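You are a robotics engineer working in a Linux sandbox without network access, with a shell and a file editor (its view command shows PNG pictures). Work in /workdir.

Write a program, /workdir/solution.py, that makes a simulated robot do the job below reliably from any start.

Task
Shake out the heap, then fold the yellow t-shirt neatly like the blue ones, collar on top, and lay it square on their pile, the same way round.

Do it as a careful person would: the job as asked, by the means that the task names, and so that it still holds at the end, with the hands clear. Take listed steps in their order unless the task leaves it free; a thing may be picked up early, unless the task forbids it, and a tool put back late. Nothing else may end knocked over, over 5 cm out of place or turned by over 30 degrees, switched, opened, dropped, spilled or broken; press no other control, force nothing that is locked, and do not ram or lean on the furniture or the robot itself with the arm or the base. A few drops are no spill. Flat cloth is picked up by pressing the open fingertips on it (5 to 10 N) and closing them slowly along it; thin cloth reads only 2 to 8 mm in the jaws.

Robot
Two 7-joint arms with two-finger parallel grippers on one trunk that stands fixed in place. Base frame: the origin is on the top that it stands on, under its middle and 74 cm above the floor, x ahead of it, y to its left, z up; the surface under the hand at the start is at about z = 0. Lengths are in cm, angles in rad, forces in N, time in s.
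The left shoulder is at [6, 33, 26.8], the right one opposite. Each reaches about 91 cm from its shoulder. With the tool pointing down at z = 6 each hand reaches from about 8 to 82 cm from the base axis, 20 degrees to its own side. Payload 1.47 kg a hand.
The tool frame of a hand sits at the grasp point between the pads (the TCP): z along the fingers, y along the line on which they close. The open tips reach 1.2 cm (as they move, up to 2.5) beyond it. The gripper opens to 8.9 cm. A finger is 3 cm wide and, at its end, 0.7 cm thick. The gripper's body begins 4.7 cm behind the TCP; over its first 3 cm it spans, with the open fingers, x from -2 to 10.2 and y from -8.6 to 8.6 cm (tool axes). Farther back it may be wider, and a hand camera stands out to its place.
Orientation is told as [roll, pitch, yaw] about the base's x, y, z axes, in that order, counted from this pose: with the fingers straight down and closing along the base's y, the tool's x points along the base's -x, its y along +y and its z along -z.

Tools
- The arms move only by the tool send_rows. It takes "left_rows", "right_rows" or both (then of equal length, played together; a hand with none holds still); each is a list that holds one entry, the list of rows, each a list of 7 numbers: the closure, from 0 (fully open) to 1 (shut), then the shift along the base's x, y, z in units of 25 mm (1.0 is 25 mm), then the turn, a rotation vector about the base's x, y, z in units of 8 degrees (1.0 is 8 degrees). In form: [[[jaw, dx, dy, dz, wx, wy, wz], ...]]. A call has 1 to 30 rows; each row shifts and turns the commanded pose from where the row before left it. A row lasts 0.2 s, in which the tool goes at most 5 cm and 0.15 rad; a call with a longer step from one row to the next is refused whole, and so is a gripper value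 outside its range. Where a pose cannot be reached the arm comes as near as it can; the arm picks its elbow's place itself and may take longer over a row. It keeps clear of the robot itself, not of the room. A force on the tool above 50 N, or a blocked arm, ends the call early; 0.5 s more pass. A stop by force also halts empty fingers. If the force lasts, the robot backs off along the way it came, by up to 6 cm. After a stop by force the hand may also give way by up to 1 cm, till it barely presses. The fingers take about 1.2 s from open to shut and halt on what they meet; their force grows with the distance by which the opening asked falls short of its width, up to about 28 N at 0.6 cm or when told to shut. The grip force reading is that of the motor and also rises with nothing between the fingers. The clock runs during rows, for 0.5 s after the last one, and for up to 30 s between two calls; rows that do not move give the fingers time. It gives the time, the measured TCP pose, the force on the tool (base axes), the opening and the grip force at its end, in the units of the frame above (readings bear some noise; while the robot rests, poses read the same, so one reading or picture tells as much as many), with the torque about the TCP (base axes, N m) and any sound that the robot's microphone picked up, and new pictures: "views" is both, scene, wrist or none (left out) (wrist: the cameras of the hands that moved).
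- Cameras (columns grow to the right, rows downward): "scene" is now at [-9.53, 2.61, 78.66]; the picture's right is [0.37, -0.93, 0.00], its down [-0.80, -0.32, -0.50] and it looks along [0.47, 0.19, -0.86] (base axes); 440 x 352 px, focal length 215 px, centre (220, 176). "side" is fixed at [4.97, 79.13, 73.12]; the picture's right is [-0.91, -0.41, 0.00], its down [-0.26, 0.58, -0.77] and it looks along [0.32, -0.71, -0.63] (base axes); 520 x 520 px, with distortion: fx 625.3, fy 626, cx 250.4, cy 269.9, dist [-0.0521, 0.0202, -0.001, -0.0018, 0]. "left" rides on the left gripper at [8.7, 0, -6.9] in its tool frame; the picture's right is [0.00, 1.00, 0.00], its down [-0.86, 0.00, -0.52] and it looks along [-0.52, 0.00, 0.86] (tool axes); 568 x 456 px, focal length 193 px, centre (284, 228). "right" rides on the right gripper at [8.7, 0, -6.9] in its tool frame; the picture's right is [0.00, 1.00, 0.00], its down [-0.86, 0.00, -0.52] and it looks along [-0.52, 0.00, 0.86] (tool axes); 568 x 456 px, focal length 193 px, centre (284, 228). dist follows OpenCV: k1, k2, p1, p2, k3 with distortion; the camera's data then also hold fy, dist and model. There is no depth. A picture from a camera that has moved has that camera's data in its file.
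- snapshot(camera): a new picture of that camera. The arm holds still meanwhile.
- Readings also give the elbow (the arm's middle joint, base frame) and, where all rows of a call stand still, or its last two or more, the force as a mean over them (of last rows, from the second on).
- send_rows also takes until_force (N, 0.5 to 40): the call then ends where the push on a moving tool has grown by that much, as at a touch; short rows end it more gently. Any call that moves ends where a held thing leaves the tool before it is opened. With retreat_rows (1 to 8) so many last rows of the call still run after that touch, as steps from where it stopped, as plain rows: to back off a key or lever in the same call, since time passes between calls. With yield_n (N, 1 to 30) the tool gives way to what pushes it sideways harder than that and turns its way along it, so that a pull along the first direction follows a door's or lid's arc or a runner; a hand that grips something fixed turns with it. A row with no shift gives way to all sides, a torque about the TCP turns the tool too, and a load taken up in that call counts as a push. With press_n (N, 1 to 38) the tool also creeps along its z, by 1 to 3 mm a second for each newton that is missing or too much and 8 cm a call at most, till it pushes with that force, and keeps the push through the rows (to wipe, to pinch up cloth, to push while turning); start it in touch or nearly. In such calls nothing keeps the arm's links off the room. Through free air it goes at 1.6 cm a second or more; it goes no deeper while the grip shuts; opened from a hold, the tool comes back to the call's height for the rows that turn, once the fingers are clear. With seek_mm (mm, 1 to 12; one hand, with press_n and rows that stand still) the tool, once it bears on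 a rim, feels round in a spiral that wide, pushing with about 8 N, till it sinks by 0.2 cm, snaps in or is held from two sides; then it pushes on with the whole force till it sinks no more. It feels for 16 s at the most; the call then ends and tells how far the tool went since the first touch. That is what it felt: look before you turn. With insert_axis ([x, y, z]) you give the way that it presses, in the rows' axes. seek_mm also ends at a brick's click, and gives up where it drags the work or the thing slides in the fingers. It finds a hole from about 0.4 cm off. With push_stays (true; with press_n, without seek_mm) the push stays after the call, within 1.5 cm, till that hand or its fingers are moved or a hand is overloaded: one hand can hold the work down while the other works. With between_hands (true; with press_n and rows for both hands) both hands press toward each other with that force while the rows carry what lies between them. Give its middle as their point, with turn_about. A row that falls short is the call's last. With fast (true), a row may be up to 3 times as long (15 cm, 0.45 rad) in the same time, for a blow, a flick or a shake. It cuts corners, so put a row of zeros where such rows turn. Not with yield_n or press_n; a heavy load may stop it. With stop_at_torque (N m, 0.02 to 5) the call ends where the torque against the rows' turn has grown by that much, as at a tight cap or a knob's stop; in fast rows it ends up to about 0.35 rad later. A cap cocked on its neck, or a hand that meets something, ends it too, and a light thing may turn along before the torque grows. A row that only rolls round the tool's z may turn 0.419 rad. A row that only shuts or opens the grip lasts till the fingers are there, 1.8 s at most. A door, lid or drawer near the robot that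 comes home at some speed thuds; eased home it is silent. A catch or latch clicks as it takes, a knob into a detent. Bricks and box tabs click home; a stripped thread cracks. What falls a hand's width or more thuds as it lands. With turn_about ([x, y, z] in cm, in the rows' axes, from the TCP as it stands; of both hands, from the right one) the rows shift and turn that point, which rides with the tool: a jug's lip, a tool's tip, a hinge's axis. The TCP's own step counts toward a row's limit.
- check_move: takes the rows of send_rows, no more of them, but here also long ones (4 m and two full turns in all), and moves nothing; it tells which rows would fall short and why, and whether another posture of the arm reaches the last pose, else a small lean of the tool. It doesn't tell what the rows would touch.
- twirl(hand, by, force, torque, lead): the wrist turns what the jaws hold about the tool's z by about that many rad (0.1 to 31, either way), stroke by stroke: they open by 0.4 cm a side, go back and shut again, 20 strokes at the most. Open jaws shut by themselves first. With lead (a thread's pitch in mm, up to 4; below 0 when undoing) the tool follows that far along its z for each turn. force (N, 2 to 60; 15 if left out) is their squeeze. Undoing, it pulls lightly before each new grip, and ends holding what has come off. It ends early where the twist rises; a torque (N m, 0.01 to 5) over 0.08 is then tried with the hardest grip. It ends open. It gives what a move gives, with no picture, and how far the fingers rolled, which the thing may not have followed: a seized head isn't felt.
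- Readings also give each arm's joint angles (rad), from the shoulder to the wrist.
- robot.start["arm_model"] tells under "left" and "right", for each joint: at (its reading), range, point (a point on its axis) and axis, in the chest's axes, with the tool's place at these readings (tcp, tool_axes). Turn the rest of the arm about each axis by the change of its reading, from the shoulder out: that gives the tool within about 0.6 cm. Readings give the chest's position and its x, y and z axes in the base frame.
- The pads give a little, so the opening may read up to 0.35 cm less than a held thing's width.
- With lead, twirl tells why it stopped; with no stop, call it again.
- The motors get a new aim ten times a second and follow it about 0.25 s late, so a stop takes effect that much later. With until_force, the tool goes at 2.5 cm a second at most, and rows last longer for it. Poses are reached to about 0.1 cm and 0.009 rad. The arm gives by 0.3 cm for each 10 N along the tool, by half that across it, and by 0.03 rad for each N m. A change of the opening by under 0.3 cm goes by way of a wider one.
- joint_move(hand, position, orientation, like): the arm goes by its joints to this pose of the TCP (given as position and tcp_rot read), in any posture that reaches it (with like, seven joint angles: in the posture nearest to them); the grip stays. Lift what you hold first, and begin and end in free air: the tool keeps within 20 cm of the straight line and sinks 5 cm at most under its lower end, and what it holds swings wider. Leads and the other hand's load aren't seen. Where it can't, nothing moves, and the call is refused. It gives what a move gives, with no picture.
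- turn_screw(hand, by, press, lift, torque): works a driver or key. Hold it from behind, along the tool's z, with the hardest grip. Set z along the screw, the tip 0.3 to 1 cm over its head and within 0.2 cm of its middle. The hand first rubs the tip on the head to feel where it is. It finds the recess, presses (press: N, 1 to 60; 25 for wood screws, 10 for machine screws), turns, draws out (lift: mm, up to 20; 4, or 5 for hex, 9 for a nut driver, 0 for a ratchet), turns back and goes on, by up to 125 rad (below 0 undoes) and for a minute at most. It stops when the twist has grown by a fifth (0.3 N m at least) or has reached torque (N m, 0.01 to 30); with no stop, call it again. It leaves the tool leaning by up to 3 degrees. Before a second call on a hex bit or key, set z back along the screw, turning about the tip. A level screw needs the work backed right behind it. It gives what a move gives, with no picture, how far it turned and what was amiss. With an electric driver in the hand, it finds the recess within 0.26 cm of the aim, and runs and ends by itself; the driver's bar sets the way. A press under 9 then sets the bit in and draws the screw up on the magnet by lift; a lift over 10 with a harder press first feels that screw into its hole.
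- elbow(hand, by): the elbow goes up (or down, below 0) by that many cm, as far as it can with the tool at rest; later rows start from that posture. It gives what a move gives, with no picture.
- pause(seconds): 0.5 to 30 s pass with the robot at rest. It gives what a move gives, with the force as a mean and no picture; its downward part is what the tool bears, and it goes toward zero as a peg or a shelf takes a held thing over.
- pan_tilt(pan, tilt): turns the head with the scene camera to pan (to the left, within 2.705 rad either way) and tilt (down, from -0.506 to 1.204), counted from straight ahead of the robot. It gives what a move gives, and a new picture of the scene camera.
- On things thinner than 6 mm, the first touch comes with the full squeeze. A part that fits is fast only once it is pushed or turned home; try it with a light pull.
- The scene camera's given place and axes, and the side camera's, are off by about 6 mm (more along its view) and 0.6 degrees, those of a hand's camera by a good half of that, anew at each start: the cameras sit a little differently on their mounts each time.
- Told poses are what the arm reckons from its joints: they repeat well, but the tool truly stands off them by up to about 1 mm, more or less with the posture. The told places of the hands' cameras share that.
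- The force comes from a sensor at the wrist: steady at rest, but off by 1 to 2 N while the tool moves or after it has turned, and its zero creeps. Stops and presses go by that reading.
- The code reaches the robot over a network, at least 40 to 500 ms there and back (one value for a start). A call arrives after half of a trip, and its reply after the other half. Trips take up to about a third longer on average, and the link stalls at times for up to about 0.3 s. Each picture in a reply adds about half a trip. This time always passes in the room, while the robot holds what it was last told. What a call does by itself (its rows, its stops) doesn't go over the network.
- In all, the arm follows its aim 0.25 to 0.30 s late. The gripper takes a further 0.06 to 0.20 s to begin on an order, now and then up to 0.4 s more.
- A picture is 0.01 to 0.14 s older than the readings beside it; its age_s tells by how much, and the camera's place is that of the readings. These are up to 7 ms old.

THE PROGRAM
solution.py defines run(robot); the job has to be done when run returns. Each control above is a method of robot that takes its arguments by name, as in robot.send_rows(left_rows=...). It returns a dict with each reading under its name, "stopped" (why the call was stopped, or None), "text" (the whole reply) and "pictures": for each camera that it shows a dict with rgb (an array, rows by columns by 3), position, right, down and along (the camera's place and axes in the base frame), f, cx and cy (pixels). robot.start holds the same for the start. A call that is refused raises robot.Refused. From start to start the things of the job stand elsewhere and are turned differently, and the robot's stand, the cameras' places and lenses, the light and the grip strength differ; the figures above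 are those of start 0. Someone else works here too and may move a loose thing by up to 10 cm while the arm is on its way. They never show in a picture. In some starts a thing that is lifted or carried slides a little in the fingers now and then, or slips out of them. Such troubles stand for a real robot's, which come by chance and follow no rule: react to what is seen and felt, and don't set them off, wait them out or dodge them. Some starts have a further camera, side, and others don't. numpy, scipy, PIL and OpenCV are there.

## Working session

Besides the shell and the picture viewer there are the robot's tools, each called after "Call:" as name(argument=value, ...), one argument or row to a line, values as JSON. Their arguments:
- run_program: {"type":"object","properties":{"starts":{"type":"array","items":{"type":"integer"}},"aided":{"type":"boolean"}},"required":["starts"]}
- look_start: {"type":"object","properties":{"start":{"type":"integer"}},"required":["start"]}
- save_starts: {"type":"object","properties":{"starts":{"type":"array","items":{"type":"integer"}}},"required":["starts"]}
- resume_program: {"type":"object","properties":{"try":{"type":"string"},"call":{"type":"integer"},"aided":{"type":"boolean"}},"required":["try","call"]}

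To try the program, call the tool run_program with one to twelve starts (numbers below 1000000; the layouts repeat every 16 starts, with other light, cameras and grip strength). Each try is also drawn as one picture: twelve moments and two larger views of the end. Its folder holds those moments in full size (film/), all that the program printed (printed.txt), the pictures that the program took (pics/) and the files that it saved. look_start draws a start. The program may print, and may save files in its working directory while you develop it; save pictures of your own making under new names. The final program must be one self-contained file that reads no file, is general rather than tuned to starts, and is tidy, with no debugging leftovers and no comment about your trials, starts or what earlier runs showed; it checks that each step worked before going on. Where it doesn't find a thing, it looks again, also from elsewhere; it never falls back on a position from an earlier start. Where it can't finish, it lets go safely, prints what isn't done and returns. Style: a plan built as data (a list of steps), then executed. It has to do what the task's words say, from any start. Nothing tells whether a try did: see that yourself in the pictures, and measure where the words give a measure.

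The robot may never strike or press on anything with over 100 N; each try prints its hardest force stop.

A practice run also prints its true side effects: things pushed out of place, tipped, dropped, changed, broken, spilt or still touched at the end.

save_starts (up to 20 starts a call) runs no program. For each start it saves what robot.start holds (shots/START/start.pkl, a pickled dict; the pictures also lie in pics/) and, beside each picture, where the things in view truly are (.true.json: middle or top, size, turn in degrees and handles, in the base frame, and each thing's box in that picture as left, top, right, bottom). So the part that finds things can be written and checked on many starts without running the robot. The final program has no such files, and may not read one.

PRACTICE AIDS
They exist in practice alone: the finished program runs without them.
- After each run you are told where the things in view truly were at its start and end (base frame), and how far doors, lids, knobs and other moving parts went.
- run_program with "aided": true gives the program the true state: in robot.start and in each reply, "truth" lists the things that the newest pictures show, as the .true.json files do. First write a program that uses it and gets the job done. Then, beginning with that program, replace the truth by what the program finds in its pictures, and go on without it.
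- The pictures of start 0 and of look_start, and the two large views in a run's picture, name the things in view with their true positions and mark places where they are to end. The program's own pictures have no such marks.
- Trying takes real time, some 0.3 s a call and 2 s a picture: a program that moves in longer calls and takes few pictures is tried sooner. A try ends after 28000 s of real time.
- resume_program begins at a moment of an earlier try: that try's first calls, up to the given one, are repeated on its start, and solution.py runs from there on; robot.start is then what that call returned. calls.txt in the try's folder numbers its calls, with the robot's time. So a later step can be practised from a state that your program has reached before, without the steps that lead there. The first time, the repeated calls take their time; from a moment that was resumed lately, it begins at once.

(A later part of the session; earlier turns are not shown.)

```bash
cd /workdir; cat src/fold.py; cat src/plan.py
```

```text
# ---------------------------------------------------------------- the steps: folding

Flap = namedtuple("Flap", "along out fold pull")
FLAP_BITE = 2.4


def see_frame(job):
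    """Looks at the shirt, and keeps the frame of its body on it."""
    shirt = job.see_shirt(job.frame.centre)
    job.frame, job.framed = job.framed.follow(job.frame, shirt), shirt


def flaps_out(job, side):
    """What is still to be turned over on one side, by the hand that takes it when both do: the sleeve, the hem's corner."""
    frame, half = job.frame, job.table.folded.width / 2
    near, far = HANDS[::side]
    flaps = {}
    stations = np.linspace(-0.4, -0.1, 13) * frame.length
    outs = np.array([job.shirt.edge(frame, along=u, side=side, band=1.5) for u in stations])
    if outs.max() > half + 4.0:
        room = read(job.table.room, frame.place(stations, side * (outs + 0.5)))
        best = np.argmin(0.5 * abs(stations + frame.length / 4) - outs + 4.0 * np.maximum(2.2 - room, 0.0))
        flaps[near] = Flap(stations[best], outs[best] - FLAP_BITE, half + 0.2, 0.0)
    along, aside = frame.local(job.shirt.outline)
    corner = np.argmax(along + 1.5 * side * aside)
    if side * aside[corner] > half + 2.5:
        flaps[far] = Flap(along[corner] - 2.0, side * aside[corner] - FLAP_BITE, half - (V["hem_over_pair"] if side < 0 else V["hem_over"]), min(frame.length / 2 - along[corner], 2.2))
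    return flaps


def turn_flaps(job, side, flaps):
    """Takes the shirt's edge at each flap and lays it over toward the middle."""
    frame, arms = job.frame, job.arms
    inward = -side * across(frame.axis)
    for hand in HANDS:
        if hand not in flaps:
            arms.travel({hand: job.parked(hand, frame.centre)})
    grips, paths = {}, {}
    for hand, flap in flaps.items():
        spot, radius = frame.place(flap.along, side * flap.out), max(flap.out - flap.fold, 2.0)
        grips[hand] = job.grip(hand, spot, inward, heading(inward), [(at(spot + 2 * radius * inward, 2.0), 0.0)])
        trace("flap", side, np.round(flap, 1), hand, round(grips[hand].yaw, 2))
        paths[hand] = [Pose(at(spot + share * (radius * inward + flap.pull / 2 * frame.axis), z), grips[hand].yaw, 1.0)
                       for share, z in ((0.35, 0.6 * radius + 0.5), (1.0, 0.85 * radius + 0.7), (1.7, 0.5 * radius + 1.2), (2.0, 1.7))]
    job.pinch(grips)
    job.carry([{h: path[i] for h, path in paths.items()} for i in range(4)], step=2.0)
    job.stroke_out(dict.fromkeys(flaps, inward), 1.6)


def fold_side(job, side):
    """Folds one side onto the back: the right one with both hands if they reach, else the sleeve and then the hem."""
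    half = job.table.folded.width / 2
    for turns_left in (3, 2, 1, 0):
        see_frame(job)
        trace("side", side, fmt(job.frame), profile(job))
        keep("side", job.view, [], job.shirt, [corners(Box(job.frame.centre, job.frame.angle, job.frame.length, 2 * half))])
        flaps = flaps_out(job, side)
        if not flaps or not turns_left:
            break
        spots = {h: job.frame.place(flap.along, side * flap.out) for h, flap in flaps.items()}
        if side > 0 or len(flaps) < 2 or max(from_shoulder(h, spot) for h, spot in spots.items()) > EASY_REACH - 1.0:
            first = next(iter(flaps))
            flaps = {"left" if side > 0 or from_shoulder("right", spots[first]) > 72.0 else "right": flaps[first]}
        turn_flaps(job, side, flaps)
    edges = [job.shirt.edge(job.frame, along=u, side=side, band=0.4) for u in np.linspace(-0.38, 0.44, 15) * job.frame.length]
    flaw = job.worst("side", {"the folded side sticks out": (max(edges) - half) / 1.3,
                              "the side is folded in too far": (half - min(edges)) / 2.8}, 0.12)
    if flaw:
        raise start_anew(job, flaw)


def fold_right_side(job):
    fold_side(job, -1)


def fold_left_side(job):
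    fold_side(job, 1)


def end_grips(job, frame, bite, later):
    """Grips for both hands at the near end of a frame, the cameras turned away from each other."""
    grips = {}
    for hand in HANDS:
        aside = SIDE[hand] * GRIP_SPREAD
        spot = frame.place(bite - job.shirt.edge(frame, aside=aside, side=-1, band=1.0), aside)
        grips[hand] = job.grip(hand, spot, frame.axis, frame.angle, later(hand), camera=frame.angle + SIDE[hand] * math.pi / 2)
    return grips


def fold_across(job):
    """Both hands lay the collar end over onto the hem."""
    see_frame(job)
    frame = job.frame
    grips = end_grips(job, frame, V["end_bite"], lambda h: [(at(frame.place(frame.length / 2 - 5.0, SIDE[h] * GRIP_SPREAD), 2.0), 0.0)])
    keep("strip", job.view, [g.spot for g in grips.values()], job.shirt, [corners(frame)])
    job.pinch(grips)
    fold = V["over"] / 2 + 0.3
    radii = {h: fold - frame.local(job.arms.pose[h].p[:2])[0] - 1.0 for h in HANDS}
    job.carry([{h: Pose(at(frame.place(fold + share * radii[h], SIDE[h] * (GRIP_SPREAD + 0.2)), rise * radii[h] + 2.2), grips[h].yaw, 1.0)
                for h in HANDS} for share, rise in zip((-0.7, 0.0, 0.7, 1.0), (*V["arc"], 0.0))], step=3.0)
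    job.stroke_out(dict.fromkeys(HANDS, frame.axis), 1.2, 3.5)
    job.packet = Box(frame.place(frame.length / 4), frame.angle, frame.length / 2, job.table.folded.width)


def see_packet(job):
    shirt = job.see_shirt(job.packet.centre, FOLDED_HEIGHT)
    job.packet = Box.around(shirt.outline, job.packet.angle)
    trace("packet", fmt(job.packet), round(shirt.area / job.packet.length / job.packet.width, 3))
    keep("packet", job.view, [], shirt, [corners(job.packet)])


def packet_flaws(job, packet):
    """How the folded shirt in the last view differs from a neat one of the blue shirts' size."""
    shirt, folded = job.shirt, job.table.folded
    front = job.view.print_on(shirt)
    if area(front) < 25.0:
        return {"the front is not on top": math.inf}
    aside = packet.local(MAP_XY[front].mean(0))[1]
    plain = (Box(packet.place(-2.0), packet.angle, packet.length - 4.0, packet.width).mask()
             & ~within(packet.place(packet.length / 2 - 1.0), 9.5) & ~Box(packet.place(-packet.length / 2, aside), packet.angle, 12.0, 6.0).mask())
    return {"the folded shirt is too long or short": abs(packet.length - folded.length) / 1.8,
            "the folded shirt is too wide or narrow": abs(packet.width - folded.width) / 1.7,
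            "the folded shirt is not square": (1.0 - shirt.area / packet.length / packet.width) / 0.105,
            "the collar is not in the middle": abs(aside) / 1.3,
            "the folded shirt is creased": job.view.creases(shirt, plain) / 16.0}


def check_packet(job):
    """The folded shirt has to be smooth, square and as large as the blue ones, with its collar in the middle on top."""
    see_packet(job)
    keep("stereo", job.look(job.packet.centre - 8.0 * LEFT, height=30.0), [], job.shirt); keep("stereo", job.look(job.packet.centre + 8.0 * LEFT, height=30.0), [], job.shirt)
    flaw = job.worst("packet", packet_flaws(job, job.packet), 0.1)
    if flaw:
        raise start_anew(job, flaw)


# ---------------------------------------------------------------- the steps: the pile


def push(job, pushes, glide, turn, clearance):
    """Pushes the board along with the tips of the left hand's open fingers; False if they cannot get down beside it."""
    arms, board = job.arms, job.board
    way, offset, _ = pushes.contact(glide, turn)

    def stand(share, gap):
        centre, angle = pushes.moved(board.centre @ [1, 1j], board.angle, glide, turn, share)
        spot = centre + np.exp(1j * angle) * (offset - gap * way)
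        return np.array([spot.real, spot.imag]), angle + np.angle(way)

    def strain(yaw_offset):
        """How badly the wrist, and the camera beside it, fit at the worst place on the way."""
        worst = 0.0
        for spot, ahead in (stand(share, 0.0) for share in np.linspace(0, 1, 7)):
            column = SHOULDER["left"] - spot
            squeeze = Pose(spot, ahead + yaw_offset, 0.0).girth(unit(column)) + COLUMN_RADIUS + 3.0 - np.linalg.norm(column)
            worst = max(worst, abs(ahead + yaw_offset - bearing("left", spot)) + 0.2 * max(squeeze, 0.0))
        return worst

    spot, ahead = stand(0.0, 0.0)
    yaw_offset = min((wound("left", spot, ahead + flip) - ahead for flip in (0.0, math.pi)), key=strain)

    def pose(share, gap, z=-0.95):
        spot, ahead = stand(share, gap)
        return {"left": arms.skimming("left", Pose(at(spot, z), ahead + yaw_offset, 0.0, 0.1 * math.cos(yaw_offset)))}

    trace("push", np.round(glide, 1), round(turn, 2), np.round(offset, 1), round(strain(yaw_offset), 2))
    arms.travel(pose(0.0, clearance, 10.0), height=15.0)
    if not arms.follow([pose(0.0, clearance)], step=2.0, until_force=4.0):
        arms.follow([arms.shifted(["left"], [0.0, 0.0, 9.0])])
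        return False
    return arms.follow([pose(share, 0.0) for share in np.linspace(0.0, 1.0, 2 + int(abs(glide) / 4))]
                       + [pose(1.0, 2.0, 0.0), pose(1.0, 2.0, 12.0)], step=2.0, touching=True)


def see_board(job, centre, about):
    (see_load if job.load else see_pile)(job, centre, about)


def lies_at(board, goal, near, straight):
    return np.linalg.norm(board.centre - goal.centre) < near and abs(wrap(board.angle - goal.angle)) < straight


def move_board(job, goal, in_the_way=False):
    """Pushes the board, looking again after every push, till it lies at a goal."""
    pushes, clearance = Pushes(job.table, in_the_way), 2.0
    for count in range(9):
        if lies_at(job.board, goal, 1.6 + 0.15 * count, 0.09 + 0.01 * count):
            return
        step = pushes.first(job.board, goal)
        if step is None:
            break
        pushed = push(job, pushes, *step, clearance)
        clearance = 2.0 if pushed else min(clearance + 1.5, 5.0)
        centre, angle = pushes.moved(job.board.centre @ [1, 1j], job.board.angle, *step, float(pushed))
        see_board(job, np.array([centre.real, centre.imag]), angle)
    if not lies_at(job.board, goal, 3.0, 0.2):
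        raise Setback("the pile could not be pushed into place")


def fetch_pile(job):
    """The pile lies beyond the right hand's reach, so it is pushed up to the folded shirt."""
    table = job.table
    see_pile(job, job.board.centre, job.board.angle)
    if not job.pile_out and not lies_at(job.board, table.home, 3.2, 0.22):
        table.home = Box(job.board.centre, job.board.angle, table.home.length, table.home.width)
    job.pile_out = True
    station = table.choose_station(job.packet)
    trace("station", fmt(station))
    move_board(job, station, job.packet.mask())


def load_pile(job):
    """Both hands take the folded edge and draw the shirt up onto the pile."""
    see_packet(job)
    packet, top = job.packet, job.top_shirt
    if not lies_at(job.board, job.table.choose_station(packet), 4.5, 0.3):
        raise Setback("the shirt and the pile no longer lie together", check_packet)
    turn, end = wrap(top.angle - packet.angle), V["load_end"] - packet.length / 2
    gap = -packet.length / 2 - packet.local(job.board.place(job.board.length / 2, np.array([-1, 1]) * GRIP_SPREAD))[0].max()
    trace("gap", gap)
    grips = end_grips(job, packet, np.clip(5.2 - gap, 3.2, 4.4), lambda h: [(at(top.place(end, SIDE[h] * GRIP_SPREAD), 7.0), turn)])
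    job.pinch(grips)
    job.load = top
    job.carry([{h: Pose(at(top.place(along, SIDE[h] * (GRIP_SPREAD + 0.2)), PILE_TOP + rise), grips[h].yaw + turn, 1.0) for h in HANDS}
               for along, rise in ((17.0, 1.5), (14.0, 4.2), (6.0, 5.2), (-4.0, 3.2), (end, 1.7))], step=2.0)
    job.let_go(HANDS, 0.6)


def check_load(job):
    """The shirt has to be still neat, and its edges have to lie over those of the blue one."""
    folded = job.table.folded
    see_load(job, job.board.centre, job.board.angle)
    load = job.load.seen_from(job.top_shirt)
    trace("load", fmt(load))
    off = abs(load.centre + [0.7, 0.0]) + abs(np.array([load.length - folded.length, load.width - folded.width])) / 2
    flaw = job.worst("packet", {**{k: v / 1.2 for k, v in packet_flaws(job, job.load).items()},
                                "the shirt lies off the pile": off.max() / 2.2, "the shirt lies askew": abs(load.angle) / 0.13}, 0.1)
    if flaw:
        raise start_anew(job, flaw)


def see_load(job, centre, about):
    """Looks at the pile with the yellow shirt on it, from another place too if glare hides a part of it."""
    height, home = PILE_TOP + FOLDED_HEIGHT, job.table.home
    for centre in [centre, *SEARCH[::-1]]:
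        sights = []
        for back in (0.0, 0.0, -12.0, 12.0):
            view = job.look(centre, height=44.0, nod=0.12, back=back).at_height(height)
            shirt = view.shirt()
            if shirt is None:
                break
            if view.shows_whole(shirt) and np.linalg.norm(shirt.centre - centre) < 7.0:
                sights.append((view, shirt))
                if shirt.area > 0.83 * job.packet.length * job.packet.width:
                    break
            else:
                centre = shirt.centre
        if sights:
            job.view, job.shirt = max(sights, key=lambda sight: sight[1].area)
            job.load = Box.around(job.shirt.outline, about)
            seen = find_board(job.view, job.shirt, height, about)
            job.board = Box(seen.place((seen.length - home.length) / 2), seen.angle, home.length, home.width)
            trace("loaded", fmt(seen), fmt(job.load))
            keep("load", job.view, [], job.shirt, [corners(job.board), corners(job.load)])
            return seen
    raise Setback("the pile is not to be seen")


def return_pile(job):
    """The pile is pushed back to where it lay."""
    if not lies_at(job.board, job.table.home, 1.6, 0.09):
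        see_board(job, job.board.centre, job.board.angle)
        move_board(job, job.table.home)
    job.pile_out = False


def check_pile(job):
    """The shirt must not have slid off on the way."""
    seen, home = see_load(job, job.board.centre, job.board.angle), job.table.home
    if seen.length > home.length + 2.0 or seen.width > home.width + 2.0:
        raise start_anew(job, "the shirt has slid on the pile")


def make_room(job):
    """Before the shirt is spread anew, it is taken off the pile and the pile is put back."""
    if job.load:
        on_top = job.see_shirt(job.board.centre, PILE_TOP).mask & job.board.mask(-7.0)
        if on_top.any():
            spot, aside = MAP_XY[on_top].mean(0), job.table.site.place(job.table.site.length / 4)
            hand = "right" if from_shoulder("right", spot) < 70.0 else "left"
            job.arms.travel({OTHER[hand]: job.parked(OTHER[hand], spot)})
            job.pinch({hand: job.grip(hand, spot, np.zeros(2), 0.0, [(at(aside, 14.0), 0.0)], strictness=0.0)}, PILE_TOP + 0.5)
            job.carry([{hand: job.arms.pose[hand].but(p=at(place, z))} for place, z in ((spot, 42.0), (aside, 42.0), (aside, 14.0))])
            job.put_down([hand])
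        job.see_shirt(job.table.site.centre)
        job.load = None
    if job.pile_out:
        return_pile(job)


# ---------------------------------------------------------------- the plan

Step = namedtuple("Step", "name action after_setback")
MOST_SETBACKS, MOST_FRESH_STARTS = 40, 8

PLAN = [
    Step("look over the table", survey, AGAIN),
    Step("have the pile out of the way", make_room, AGAIN),
    Step("pick up the heap", pick_up, AGAIN),
    Step("shake it out", shake_out, ANEW),
    Step("take its lowest corner", take_lowest, ANEW),
    Step("lay it out corner to corner", lay_corner_to_corner, ANEW),
    Step("lay it out by the sleeves", lay_by_sleeves, ANEW),
    Step("lay it flat by the hem", lay_by_hem, ANEW),
    Step("see that it lies flat", check_flat, AGAIN),
    Step("fold in the right side", fold_right_side, AGAIN),
    Step("fold in the left side", fold_left_side, AGAIN),
    Step("fold the collar end over", fold_across, ANEW),
    Step("see that it is folded neatly", check_packet, AGAIN),
    Step("bring the pile up to it", fetch_pile, AGAIN),
    Step("lay it on the pile", load_pile, ANEW),
    Step("see that it lies square on the pile", check_load, AGAIN),
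    Step("put the pile back", return_pile, AGAIN),
    Step("see that it still lies on the pile", check_pile, AGAIN),
]


def recover(job, step, way):
    """Brings the hands into a safe state and tells with which step to go on. A hand that still holds the shirt up
    goes on to shake it out."""
    arms = job.arms
    holding = [hand for hand in (job.holder, OTHER[job.holder]) if arms.holds(hand)]
    if step.action is take_lowest and way == AGAIN:
        way = ANEW
    if way == ANEW and holding and not job.pile_out and step.action not in (shake_out, fold_across):
        job.holder, job.handovers, job.lays = holding[0], max(job.handovers, 1), 0
        free = OTHER[job.holder]
        arms.follow([arms.shifted([free], jaw=0.3)], touching=True)
        arms.travel({free: job.parked(free, hanging_place(job)[0])})
        return shake_out
    job.put_down(HANDS)
    if way == ANEW:
        return start_anew(job, "").go_to
    return step.action if way == AGAIN else way


def give_up(job):
    """Lets go, and puts the pile back if it is away."""
    for action in (lambda: job.put_down(HANDS), lambda: job.pile_out and return_pile(job)):
        try:
            action()
        except (Setback, job.robot.Refused) as trouble:
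            print(f"while stopping: {trouble}")


def run(robot):
    job, actions = Job(robot), [step.action for step in PLAN]
    index, counts = 0, Counter()
    index = resume(job, index)
    while index < len(PLAN) and counts[Setback] <= MOST_SETBACKS and counts[shake_out] <= 2 * MOST_FRESH_STARTS:
        step = PLAN[index]
        counts[step.action] += 1
        checkpoint(job, index, step.name)
        try:
            go_to = step.action(job)
        except (Setback, robot.Refused) as trouble:
            print(f"{step.name}: {trouble}")
            trace("SETBACK", step.name, trouble)
            counts[Setback] += 1
            try:
                go_to = recover(job, step, getattr(trouble, "go_to", None) or step.after_setback)
            except (Setback, robot.Refused) as worse:
                print(f"could not recover: {worse}")
                trace("SETBACK in recovery", worse)
                go_to = make_room if step.after_setback == ANEW else step.action
        index = actions.index(go_to) if go_to else index + 1
    if index < len(PLAN):
        give_up(job)
        print("not done: " + "; ".join(step.name for step in PLAN[index:]))
```

```bash
cd /workdir; cat src/pics.py src/table.py; cat src/dev.py src/tail.py; cat tools/build.sh
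```

```text
# ---------------------------------------------------------------- pictures

CELL = 0.25
X_TOP, Y_LEFT, MAP_SHAPE = 85.0, 130.0, (420, 760)
BOARD_TOP, PILE_TOP, FOLDED_HEIGHT = 0.9, 4.8, 2.0
NECKLINE = [(0.043, 0.0), (0.04, 0.04), (0.033, 0.08), (0.018, 0.12), (0.0, 0.153), (0.018, 0.18), (0.038, 0.21),
            (0.062, 0.26), (0.08, 0.3), (0.1, 0.35), (0.12, 0.4)]


def cells_to_xy(cells):
    """(column, row) of the table map to base x, y."""
    cells = np.asarray(cells, float)
    return np.stack([X_TOP - CELL * cells[..., 1], Y_LEFT - CELL * cells[..., 0]], -1)


MAP_XY = cells_to_xy(np.stack(np.meshgrid(np.arange(MAP_SHAPE[1]), np.arange(MAP_SHAPE[0])), -1))
MAP_X, MAP_Y = MAP_XY[..., 0], MAP_XY[..., 1]


def read(layer, xy):
    """The values of a map at base points."""
    xy = np.asarray(xy, float)
    rows = np.clip(np.rint((X_TOP - xy[..., 0]) / CELL), 0, MAP_SHAPE[0] - 1).astype(int)
    columns = np.clip(np.rint((Y_LEFT - xy[..., 1]) / CELL), 0, MAP_SHAPE[1] - 1).astype(int)
    return layer[rows, columns]


def distance_to(mask):
    return cv2.distanceTransform((~mask).astype(np.uint8), cv2.DIST_L2, 5) * CELL


def area(mask):
    return float(mask.sum()) * CELL ** 2


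def within(xy, radius):
    return np.hypot(MAP_X - xy[0], MAP_Y - xy[1]) < radius


def morph(mask, operation, radius):
    size = 2 * int(round(radius / CELL)) + 1
    disc = cv2.getStructuringElement(cv2.MORPH_ELLIPSE, (size, size))
    return cv2.morphologyEx(mask.astype(np.uint8), operation, disc) > 0


def patches(mask, least_area):
    """The connected patches of a mask that are at least so large, the largest first."""
    count, labels, stats, _ = cv2.connectedComponentsWithStats(mask.astype(np.uint8))
    areas = stats[:, cv2.CC_STAT_AREA] * CELL ** 2
    return [labels == i for i in sorted(range(1, count), key=lambda i: -areas[i]) if areas[i] >= least_area]


def largest(mask, least_area):
    """The largest patch of a mask with its holes filled, as a Shape, or None."""
    found = patches(morph(morph(mask, cv2.MORPH_CLOSE, 0.5), cv2.MORPH_OPEN, 0.25), least_area)
    return Shape(ndimage.binary_fill_holes(found[0])) if found else None


class Box:
    """A rectangle on the table, whose length runs along its axis."""

    def __init__(self, centre, angle, length, width):
        self.centre, self.angle, self.length, self.width = np.asarray(centre, float), angle, length, width
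        self.axis = direction(angle)

    @classmethod
    def around(cls, points, about):
        """The smallest rectangle round some points, with its axis nearest to a heading."""
        centre, _, degrees = cv2.minAreaRect(np.asarray(points, np.float32))
        angle = about + wrap(4 * (math.radians(degrees) - about)) / 4
        along, aside = cls(centre, angle, 0, 0).local(points)
        return cls(centre, angle, np.ptp(along), np.ptp(aside))

    def place(self, along, aside=0.0):
        return self.centre + np.multiply.outer(along, self.axis) + np.multiply.outer(aside, across(self.axis))

    def local(self, xy):
        away = np.asarray(xy) - self.centre
        return away @ self.axis, away @ across(self.axis)

    def mask(self, margin=0.0):
        along, aside = self.local(MAP_XY)
        return (abs(along) < self.length / 2 + margin) & (abs(aside) < self.width / 2 + margin)

    def seen_from(self, frame):
        """This box in the coordinates of another."""
        return Box(frame.local(self.centre), self.angle - frame.angle, self.length, self.width)

    def carried_by(self, frame):
        """The reverse of seen_from."""
        return Box(frame.place(*self.centre), self.angle + frame.angle, self.length, self.width)


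class Shape:
    """A patch on the table map."""

    def __init__(self, mask):
        self.mask = mask
        self.points = MAP_XY[mask]
        self.area = area(mask)
        self.centre = self.points.mean(0)
        contours, _ = cv2.findContours(mask.astype(np.uint8), cv2.RETR_EXTERNAL, cv2.CHAIN_APPROX_NONE)
        self.outline = cells_to_xy(max(contours, key=len)[:, 0])

    def extreme(self, way):
        return self.outline[np.argmax(self.outline @ way)]

    def outward(self, tip, radius=5.0):
        near = self.points[np.linalg.norm(self.points - tip, axis=1) < radius]
        return unit(tip - near.mean(0))

    def edge(self, frame, along=None, aside=None, side=1, band=1.2):
        """In a frame: how far out the outline lies to one side at a station, or toward one end at a distance aside."""
        u, w = frame.local(self.outline)
        fixed, where, free = (u, along, w) if aside is None else (w, aside, u)
        near = abs(fixed - where) < max(band, abs(fixed - where).min() + CELL)
        return float((side * free[near]).max())

    def follow(self, frame, later):
        """Where a frame that is fixed to this shape has gone in a later sight of it, whose outline is partly the same."""
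        off = distance_to(later.mask & ~morph(later.mask, cv2.MORPH_ERODE, CELL))
        offsets = np.stack(frame.local(self.outline[::6]), -1)
        for span, tolerance in ((12.0, 1.6), (1.5, 0.8), (0.4, 0.6)):
            dx, dy, turn = grid(*[np.linspace(-span, span, 17)] * 2, np.linspace(-span, span, 13) / 35)
            centres, angles = frame.centre + np.stack([dx, dy], -1), frame.angle + turn
            misses = np.minimum(read(off, places(centres, angles, offsets)) / tolerance, 1.0).mean(1)
            best = np.argmin(misses + 0.004 * np.hypot(dx, dy) + 0.1 * abs(turn))
            frame = Box(centres[best], angles[best], frame.length, frame.width)
        return frame

    def collar(self, size):
        """Where the outline fits a collar between two sloping shoulders: a Box whose axis points into the shirt, and
        the misfit in cm. `size` is the width of the shirt's body."""
        outside = distance_to(self.mask) - distance_to(~self.mask)
        half = size * np.array(NECKLINE)
        offsets = np.concatenate([half, half[1:] * [1, -1]])
        points = self.outline[::2]
        chords = np.roll(points, 10, axis=0) - np.roll(points, -10, axis=0)
        index, turn = grid(np.arange(len(points)), np.linspace(-0.2, 0.2, 9))
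        angles = np.arctan2(-chords[index, 0], chords[index, 1]) + turn
        centres = points[index] - half[0, 0] * direction(angles).T
        gaps = read(outside, places(centres, angles, offsets))
        weights = np.where(abs(offsets[:, 1]) < 0.22 * size, 1.0, 0.3)
        misfits = abs(gaps - np.median(gaps, axis=1, keepdims=True)) @ weights / weights.sum()
        best = np.argmin(misfits)
        return Box(centres[best], angles[best], 0.0, size), misfits[best]

    def looseness(self):
        """How far each point of the outline sticks out from the bulk."""
        bulk = morph(self.mask, cv2.MORPH_OPEN, 4.5)
        return read(distance_to(bulk if bulk.any() else within(self.centre, 1.0)), self.outline)


class View:
    """A picture laid onto a level plane as a map of the table, with its colours measured against the wood's."""

    def __init__(self, picture, z=0.5, on_hand=True):
        self.picture, self.on_hand = picture, on_hand
        away = np.dstack([MAP_XY, np.full(MAP_SHAPE, z)]) - np.asarray(picture["position"])
        depth = np.maximum(away @ np.asarray(picture["along"]), 1e-3)
        right, down = away @ np.asarray(picture["right"]) / depth, away @ np.asarray(picture["down"]) / depth
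        u = (picture["cx"] + picture["f"] * right - 0.5).astype(np.float32)
        v = (picture["cy"] + picture["f"] * down - 0.5).astype(np.float32)
        rgb = np.asarray(picture["rgb"], np.float32)
        self.seen = (u >= 0) & (u <= rgb.shape[1] - 1) & (v >= 0) & (v <= rgb.shape[0] - 1)
        if on_hand:
            self.seen &= (down < 0.14) | ((abs(right) < 0.34) & (down < 0.6))
        self.rgb = cv2.remap(rgb, u, v, cv2.INTER_LINEAR, borderMode=cv2.BORDER_REPLICATE)
        r, g, b = np.moveaxis(np.log(cv2.GaussianBlur(self.rgb, (0, 0), 0.8) + 8), 2, 0)
        self.table = self.seen & (MAP_X > 5) & (MAP_X < 65)
        self.yellow, self.blue, self.red, self.light = (
            layer - (np.median(layer[self.table]) if self.table.any() else 0.0)
            for layer in ((g - b) - 0.7 * (r - g), b - r, r - g, g))

    def at_height(self, z):
        return View(self.picture, z, self.on_hand)

    def shirt(self):
        """The yellow shirt with the print on it, or None. Glare pales the cloth, so it is judged by its surroundings."""
        clipped = np.clip((self.rgb[..., 0] - 235) / 15, 0, 1) * (self.yellow > 0.02) * (self.blue < 0.3)
        yellow = self.seen * (self.yellow + 0.5 * clipped * np.maximum(-self.red, 0.0))
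        peak = cv2.dilate(cv2.GaussianBlur(yellow, (0, 0), 2.0), np.ones((13, 13)))
        cloth = largest((peak > 0.13) & (yellow > np.minimum(0.45 * peak, 0.2)), 40.0)
        return cloth and largest(cloth.mask | self.print_on(cloth), 0.0)

    def print_on(self, shirt):
        """What is in sight of the white print on the shirt's front."""
        inside = morph(morph(shirt.mask, cv2.MORPH_CLOSE, 4.0), cv2.MORPH_ERODE, 0.5)
        return inside & (self.blue > 0.15) & (self.light > np.median(self.light[shirt.mask]))

    def creases(self, shirt, region):
        """The area of the shadows that creases cast in a region of the shirt."""
        cloth = morph(shirt.mask, cv2.MORPH_ERODE, 0.5) & (distance_to(self.print_on(shirt)) > 1.0)
        broad, fine = (cv2.GaussianBlur(self.light * cloth, (0, 0), blur)
                       / np.maximum(cv2.GaussianBlur(np.float32(cloth), (0, 0), blur), 1e-3) for blur in (8.0, 1.6))
        return area((broad - fine > 0.035) & region & cloth & morph(shirt.mask, cv2.MORPH_ERODE, 1.0))

    def blue_level(self):
        """How blue the bluest broad patch is."""
        return float(cv2.blur(np.where(self.seen, self.blue, 0.0), (33, 33)).max())

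    def blue_shirts(self):
        """The blue cloth, told from the greyer board under it."""
        level = self.blue_level()
        if level < 0.5:
            return None
        return largest(morph(self.seen & (self.blue > 0.84 * level), cv2.MORPH_OPEN, 0.5), 250.0)

    def shows_whole(self, shape):
        return read(distance_to(~self.seen), shape.outline).min() > 1.0

    def far_edge(self):
        """Where the table ends ahead, or None if that is not in view."""
        step = cv2.Sobel(self.light - self.blue, cv2.CV_32F, 0, 1, ksize=5)
        usable = morph(self.seen, cv2.MORPH_ERODE, 0.75) & (MAP_X > 50)
        scores = [np.median(row[ok]) if ok.sum() > 120 else 0.0 for row, ok in zip(step, usable)]
        return float(MAP_X[np.argmax(scores), 0]) if max(scores) > 8.0 else None

    def clutter(self):
        """Whatever is neither bare wood nor the yellow shirt."""
        def odd(layer):
            around = cv2.medianBlur(np.clip(128 + 100 * layer, 0, 255).astype(np.uint8), 21)
            return layer - (around - 128.0) / 100
        things = (odd(self.blue) > 0.1) | (odd(self.red) > 0.08) | (self.blue > 0.32)
        shirt = self.shirt()
        if shirt:
            things &= distance_to(shirt.mask) > 2.5
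        return np.any([np.zeros(MAP_SHAPE, bool), *patches(things & self.seen & (MAP_X > 17), 2.0)], axis=0)


def find_pile(view, about):
    """The board and the top blue shirt as Boxes whose axes point to the collar end; None if they are not in view."""
    top = view.at_height(PILE_TOP)
    shirts = top.blue_shirts()
    if shirts is None or not top.shows_whole(shirts):
        return None
    box = Box.around(shirts.outline, about)
    creases = morph(shirts.mask, cv2.MORPH_ERODE, 1.5) * np.clip(cv2.GaussianBlur(top.light, (0, 0), 4) - top.light - 0.02, 0, None)
    angle = max(box.angle + np.arange(4) * math.pi / 2,
                key=lambda a: creases[Box(box.centre + 6.0 * direction(a), a, 7.0, 12.0).mask()].sum())
    return find_board(view, shirts, PILE_TOP, angle), Box.around(shirts.outline, angle)


def find_board(view, load, load_height, about):
    """The Box of the board under a load: what shows of it beside the load, and the load's own footprint."""
    low = view.at_height(BOARD_TOP)
    eye = np.asarray(view.picture["position"])
    shrink = (eye[2] - load_height) / (eye[2] - BOARD_TOP)
    hidden = read(load.mask, eye[:2] + (MAP_XY - eye[:2]) * shrink)
    bare = low.seen & (low.blue > 0.28) & ~morph(hidden, cv2.MORPH_DILATE, 0.25) & (distance_to(load.mask) < 5.0)
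    bare &= ~within(SHOULDER["left"], COLUMN_RADIUS)
    beside = morph(hidden | load.mask, cv2.MORPH_DILATE, 0.75)
    parts = [MAP_XY[patch] for patch in patches(morph(bare, cv2.MORPH_OPEN, 0.25), 1.0) if (patch & beside).any()]
    return Box.around(np.concatenate([load.outline, *parts]), about)


# ---------------------------------------------------------------- room on the table

FOOT_RADIUS, MAST_RADIUS, EASY_REACH = 6.5, 5.5, 81.0
GRIP_SPREAD, END_BITE = 8.0, 3.0
FINGER_HALF, GYRATION, MOST_BEND = 1.5, 15.0, 0.019


def places(centres, angles, offsets):
    """For each frame (centre, angle), where some (along, aside) offsets lie: frames x offsets x 2."""
    turned = np.exp(1j * np.asarray(angles))[..., None] * (np.asarray(offsets, float) @ [1, 1j])
    return np.asarray(centres)[..., None, :] + np.stack([turned.real, turned.imag], -1)


def rim(length, width, count=5):
    """Points all round a rectangle, in its own coordinates."""
    run = np.linspace(-0.5, 0.5, count)
    return [(length * a, width * b) for edge in (-0.5, 0.5) for s in run for a, b in ((edge, s), (s, edge))]


def grid(*ranges):
    return [values.ravel() for values in np.meshgrid(*ranges)]


def from_shoulder(hand, xy):
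    return np.linalg.norm(xy - SHOULDER[hand], axis=-1)


def crowding(margins):
    """A cost that grows steeply as any margin, in cm, nears zero."""
    return np.exp(-np.clip(margins, -20.0, None) / 1.2).sum(0)


def grip_margins(grips):
    """How much room the left and the right hand have for a pair of grips near the arms' columns."""
    left, right = grips[..., 0, :], grips[..., 1, :]
    return [from_shoulder("left", left) - 16.5, from_shoulder("right", right) - 16.5,
            from_shoulder("left", right) - 13.5, from_shoulder("right", left) - 13.5]


class Table:
    """The free room on the table, and where the work fits into it."""

    def __init__(self, wall, clutter, board, folded):
        self.wall, self.clutter, self.home, self.folded = wall, clutter, board, folded
        self.fixed = clutter | within((0, 0), MAST_RADIUS)
        for hand in HANDS:
            self.fixed |= within(SHOULDER[hand], FOOT_RADIUS)
        self.room = distance_to(self.fixed)
        self.length, self.body, self.span = 2.0 * folded.length, 1.65 * folded.width, 1.9 * folded.width
        beside = clutter & (MAP_X < wall - 3) & (MAP_Y < board.centre[1] - self.span)
        self.right_rim = float(MAP_Y[beside].max(initial=-24.0))
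        self.lane = min(self.right_rim + 30.0, (self.right_rim + MAP_Y[board.mask()].min()) / 2)
        self.site = self.choose_site()

    def choose_site(self):
        """Where the shirt is spread, as a Box from collar to hem: in reach, and so that the pile can come up to it."""
        x, y, angles = grid(self.wall - np.arange(3, 14, 0.5), np.arange(-15, 45, 1.0), np.radians(np.arange(-24, 7, 2)))
        hems, length = np.stack([x, y], -1), self.length

        def at_(*offsets):
            return places(hems, angles, offsets)

        sleeves = [(along - length, side * self.span / 2) for along in (7, 12, 17, 22) for side in (1, -1)]
        sides = [(-along, side * self.body / 2) for along in np.arange(0, length - 20, 4) for side in (1, -1)]
        top = [(0.3 * abs(aside) - length - 1.5, aside) for aside in np.linspace(-15, 15, 7)]
        room = distance_to(self.fixed | self.home.mask())
        fold = at_((-length / 2, 0))[:, 0]
        lane = np.sum((fold - SHOULDER["left"]) * direction(angles).T, -1) - FOOT_RADIUS - self.home.length
        margins = [read(room, at_(*sleeves, *sides, *top)).min(1) - 2.5, lane - 2.0,
                   self.wall - 2.5 - at_((0, self.body / 2), (0, -self.body / 2))[..., 0].max(1),
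                   EASY_REACH - from_shoulder("right", at_((-END_BITE, -GRIP_SPREAD))[:, 0]),
                   *grip_margins(at_((END_BITE - length, GRIP_SPREAD), (END_BITE - length, -GRIP_SPREAD))),
                   *self.station_margins(at_((-length / 2 - self.home.length / 2 - 2.0, 0))[:, 0], angles)]
        best = np.argmin(crowding(margins) + 0.3 * angles ** 2 + 0.001 * abs(y - 5))
        return Box(hems[best] - length / 2 * direction(angles[best]), angles[best], length, self.body)

    def station_margins(self, centres, angles):
        """The margins of the board at a station: its own, the pushing fingers' and those of the hands that load it."""
        board, near = self.home, END_BITE - self.folded.length / 2
        fingers = [(along, -board.width / 2 - 2 * FINGER_HALF - 1.0) for along in (-5, 0, 5)]
        return [read(self.room, places(centres, angles, rim(board.length, board.width))).min(-1) - 1.0,
                read(self.room, places(centres, angles, fingers)).min(-1),
                *grip_margins(places(centres, angles, [(near, GRIP_SPREAD), (near, -GRIP_SPREAD)]))]

    def choose_station(self, packet):
        """Where the board waits for the folded shirt: at its folded edge, on the robot's side."""
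        gaps, asides, turns = grid(np.arange(2.0, 5, 0.5), np.arange(-7, 7.1, 0.5), np.arange(-0.2, 0.21, 0.04))
        gaps = gaps + abs(turns) * self.home.width / 2
        centres, angles = packet.place(-(packet.length + self.home.length) / 2 - gaps, asides), packet.angle + turns
        costs = crowding(self.station_margins(centres, angles)) + 0.02 * (gaps - 2.5) ** 2 + 0.02 * asides ** 2 + 20 * turns ** 2
        best = np.argmin(costs)
        return Box(centres[best], angles[best], self.home.length, self.home.width)


class Pushes:
    """Plans how two fingertips push the board. A push is a steady glide (ahead + i * leftward, in the board's axes)
    with a steady turn; places are complex numbers here."""

    def __init__(self, table, in_the_way):
        self.board = table.home
        x, y = table.home.centre
        beyond = (MAP_X > table.wall) | (MAP_X < min(x - self.board.length, -3.0)) | (MAP_Y > y + self.board.length + 4)
        self.room = distance_to(table.fixed | in_the_way | beyond)

    @staticmethod
    def bend(turn):
        return np.exp(0.5j * turn) * np.sinc(turn / (2 * math.pi))

    def moved(self, place, angle, glide, turn, share=1.0):
        return place + np.exp(1j * angle) * glide * share * self.bend(turn * share), angle + turn * share

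    def contact(self, glide, turn):
        """For pushes: the way pushed, in the board's axes; where the fingers' middle must be; whether it will hold."""
        way = np.exp(0.5j * math.pi * np.rint(np.angle(glide) / (math.pi / 2)))
        half = np.where(abs(way.real) > 0.5, self.board.length, self.board.width) / 2
        ahead, aside = np.maximum((glide / way).real, 1e-6), (glide / way).imag
        offset = -(half * aside + GYRATION ** 2 * turn) / ahead
        holds = (abs(offset) < 5.0) & (abs(aside) < 0.3 * ahead) & (abs(turn) < MOST_BEND * ahead)
        return way, way * (1j * offset - half - FINGER_HALF), holds

    def costs(self, place, angle, glide, turn):
        """The cost of each push; nothing for a push that does not move."""
        way, hand, holds = self.contact(glide, turn)
        centres, angles = self.moved(*(v[:, None] for v in (place, angle, glide, turn)), np.linspace(0, 1, 17))

        def points(offsets):
            spots = centres[..., None] + np.exp(1j * angles)[..., None] * offsets[:, None, :]
            return np.stack([spots.real, spots.imag], -1)

        edge = np.array(rim(self.board.length, self.board.width, 7)) @ [1, 1j]
        fingers = hand[:, None] + way[:, None] * (np.array([-1j, 1j]) * JAW_SPAN / 2 - FINGER_HALF - 1.0)
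        reach = from_shoulder("left", points(hand[:, None])[:, :, 0])
        margins = [read(self.room, points(edge[None]))[:, 1:].min((1, 2)), read(self.room, points(fingers)).min((1, 2)),
                   reach.min(1) - 17.5, EASY_REACH - 6 - reach.max(1)]
        costs = 1.0 + 0.01 * abs(glide) + 2.0 * turn ** 2 + 0.03 * abs((hand / way).imag) + 5 * crowding(1.5 * np.array(margins))
        return np.where(abs(glide) < 1e-6, 0.0, np.where(holds, costs, np.inf))

    def first(self, board, goal):
        """The first (glide, turn) of the best way to a goal in three pushes at most, or None."""
        quarters, lengths, skews, bends = grid(np.arange(4), [3, 6, 10, 14, 19, 25, 33, 42, 52], [-0.22, 0, 0.22], [-0.018, -0.009, 0, 0.009, 0.018])
        glides, turns = np.append(1j ** quarters * lengths * (1 + 1j * skews), 0), np.append(lengths * bends, 0)
        start, end = ((np.full(len(turns), box.centre @ [1, 1j]), np.full(len(turns), box.angle)) for box in (board, goal))
        after, before = self.moved(*start, glides, turns), self.moved(*end, glides, turns, -1.0)
        opening, closing = self.costs(*start, glides, turns), self.costs(*before, glides, turns)
        i, j = grid(np.flatnonzero(opening < 30), np.flatnonzero(closing < 30))
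        turn = wrap(before[1][j] - after[1][i])
        glide = (before[0][j] - after[0][i]) * np.exp(-1j * after[1][i]) / self.bend(turn)
        usable = np.flatnonzero(self.contact(glide, turn)[2] & (abs(glide) > 1.0))
        i, j, glide, turn = i[usable], j[usable], glide[usable], turn[usable]
        totals = opening[i] + self.costs(after[0][i], after[1][i], glide, turn) + closing[j]
        if totals.min(initial=np.inf) > 30:
            return None
        best = np.argmin(totals)
        trace("push plan", totals[best].round(2), np.round([glides[i[best]], glide[best], glides[j[best]]], 1), np.round([turns[i[best]], turn[best], turns[j[best]]], 2))
        return (glides[i[best]], turns[i[best]]) if opening[i[best]] else (glide[best], turn[best])


import time as _time, pickle as _pickle, os as _os
_T0=_time.time(); _LOG=open('log.txt','w'); _N=[0]; _TRUTH=[None]; _K=[0]
def trace(*a):
    print(*a,file=_LOG); _LOG.flush()
def fmt(b): return f'<{b.centre[0]:.1f} {b.centre[1]:.1f} {math.degrees(b.angle):.1f}deg {b.length:.1f}x{b.width:.1f}>'
_f=lambda v:' '.join(f'{x:.1f}' for x in v)
LIMIT=3000
def trace_reply(r):
    _N[0]+=1
    if _time.time()-_T0>LIMIT: raise TimeoutError('dev limit')
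    trace(f"  #{_N[0]} r{_time.time()-_T0:.0f} t{r['time_s']}",r['stopped'] or '',*[f"{h[0].upper()}[{_f(r[h+'_position'])}] F[{_f(r[h+'_contact_force'])}] o{r[h+'_opening']} j7 {r[h+'_joint angles'][6]:.1f} ez{r[h+'_elbow'][2]:.0f}" for h in('left','right')])
def trace_truth(r):
    _N[0]+=1; _TRUTH[0]=r.get('truth')
    for t in r.get('truth') or []:
        if t['name']=='yellow t-shirt': trace('       T',*['['+_f(c)+']' for c in t['own_corners']],'n['+_f(t['neck'])+']',t['lies_open'],t['top_z'])
        if t['name'] in('pile board','folded blue t-shirt'): trace('       B',t['name'][:4],_f(t['centre']),t['yaw']+90)
def xy_to_cells(xy):
    xy=np.asarray(xy,float); return np.stack([(Y_LEFT-xy[...,1])/CELL,(X_TOP-xy[...,0])/CELL],-1)
def corners(b): return [b.place(i*b.length/2,j*b.width/2) for i,j in((1,1),(1,-1),(-1,-1),(-1,1))]
def keep(tag,view,marks=(),shape=None,lines=(),extra=None):
    _K[0]+=1
    im=np.clip(view.rgb[...,::-1],0,255).astype(np.uint8); im[~view.seen]//=3
    if extra is not None: im[extra]=(255,0,255)
    im=cv2.resize(im,None,fx=2,fy=2,interpolation=cv2.INTER_CUBIC)
    px=lambda p:np.rint(xy_to_cells(np.asarray(p)[...,:2])*2+0.5).astype(np.int32)
    if shape is not None: im[tuple(px(shape.outline[::3])[:,::-1].T)]=(255,0,255)
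    for l in lines: cv2.polylines(im,[px(l)],True,(255,255,0),1)
    for m in marks: cv2.drawMarker(im,tuple(map(int,px(m))),(0,0,255),0,11,2)
    if shape is not None:
        a=px(shape.centre); w,h=(160,160) if tag in('pile','load','packet') else (250,240)
        im=np.pad(im,((300,300),(300,300),(0,0)))[a[1]+300-h:a[1]+300+h,a[0]+300-w:a[0]+300+w]
    cv2.imwrite(f'v{_K[0]:03d}_{tag}.jpg',im)
    _pickle.dump((view.picture,_TRUTH[0]),open(f'v{_K[0]:03d}_{tag}.pkl','wb'))
def remarks(r): return ' | '.join(l for l in r['text'].split('\n') if ': [' not in l and not l.startswith(('left_','right_','time','chest')))[:260]
def profile(job):
    f=job.frame
    return ' | '.join(' '.join(f'{job.shirt.edge(f,along=(s-0.5)*f.length,side=sd,band=0.4):.1f}' for s in np.arange(0.1,0.96,0.105)) for sd in(1,-1))
def _plain(x):
    if isinstance(x,Box): return ('Box',[float(v) for v in x.centre],float(x.angle),float(x.length),float(x.width))
    if isinstance(x,Bar): return ('Bar',[float(v) for v in x.middle],float(x.angle),float(x.width))
    if isinstance(x,np.ndarray): return ('arr',x.tolist())
    return x
def _unplain(x):
    if isinstance(x,tuple) and x[0]=='Box': return Box(*x[1:])
    if isinstance(x,tuple) and x[0]=='Bar': b=Bar.__new__(Bar); b.middle,b.angle,b.width=np.array(x[1]),x[2],x[3]; return b
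    if isinstance(x,tuple) and x[0]=='arr': return np.array(x[1])
    return x
def checkpoint(job,index,name):
    if name==V.get('stop'): raise TimeoutError('dev stop')
    trace(f'STEP {name} @{_N[0]} r{_time.time()-_T0:.0f}')
    if job.table is None: return
    t=job.table
    s={'name':name,'job':{k:_plain(v) for k,v in vars(job).items() if k not in('robot','arms','table','view','shirt','framed')},'centre':job.shirt.centre.tolist() if job.shirt else [40,15],
       'table':(t.wall,np.packbits(t.clutter).tobytes(),_plain(t.home),_plain(t.folded)),'V':V.get('id'),'at':job.arms.reply['left_position']+job.arms.reply['right_position']}
    _pickle.dump(s,open(f'state{_N[0]:03d}.pkl','wb'))
STATES=None
V={}
VARIANTS=[{}]
BY_START={}
KNOWN={}
def resume(job,index):
    r=job.robot.start
    vid=int(round(sum(r['right_position'][:2])*100+r['pictures'].get('right',{'f':0})['f']*100))
    vid=KNOWN.get(vid,vid)
    if STATES and r.get('time_s',0)>0 or STATES and 'time_s' not in r:
        import zlib,base64
        states=_pickle.loads(zlib.decompress(base64.b64decode(STATES)))
        here=np.array(list(r['left_position'])+list(r['right_position']))
        s=min(states,key=lambda s:np.abs(np.array(s['at'])-here).sum())
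        for k,v in s['job'].items(): setattr(job,k,_unplain(v))
        w,c,h,f=s['table']; job.arms.wall=w; job.arms.adopt('left',job.arms.pose['left'].jaw)
        job.table=Table(w,np.unpackbits(np.frombuffer(c,np.uint8)).reshape(MAP_SHAPE)>0,_unplain(h),_unplain(f))
        job.shirt=Shape(within(s['centre'],5)); _N[0]=s['call']; vid=s.get('variant',0)
        if job.frame is not None: job.framed=job.see_shirt(job.frame.centre)
        index=[p.name for p in PLAN].index(s.get('step') or s['name'])
    V.update(DEFAULT); V.update(BY_START.get(vid) or VARIANTS[vid%len(VARIANTS)]); V['id']=vid; trace('VARIANT',V,_time.strftime('%H:%M:%S'))
    return index
_run=run
def run(robot):
    try: _run(robot)
    except Exception as e:
        import traceback; trace('FAIL',repr(e),traceback.format_exc()[-500:])
#!/bin/bash
cd /workdir; cat "$@" > solution.py; python3 -m py_compile solution.py && date
```

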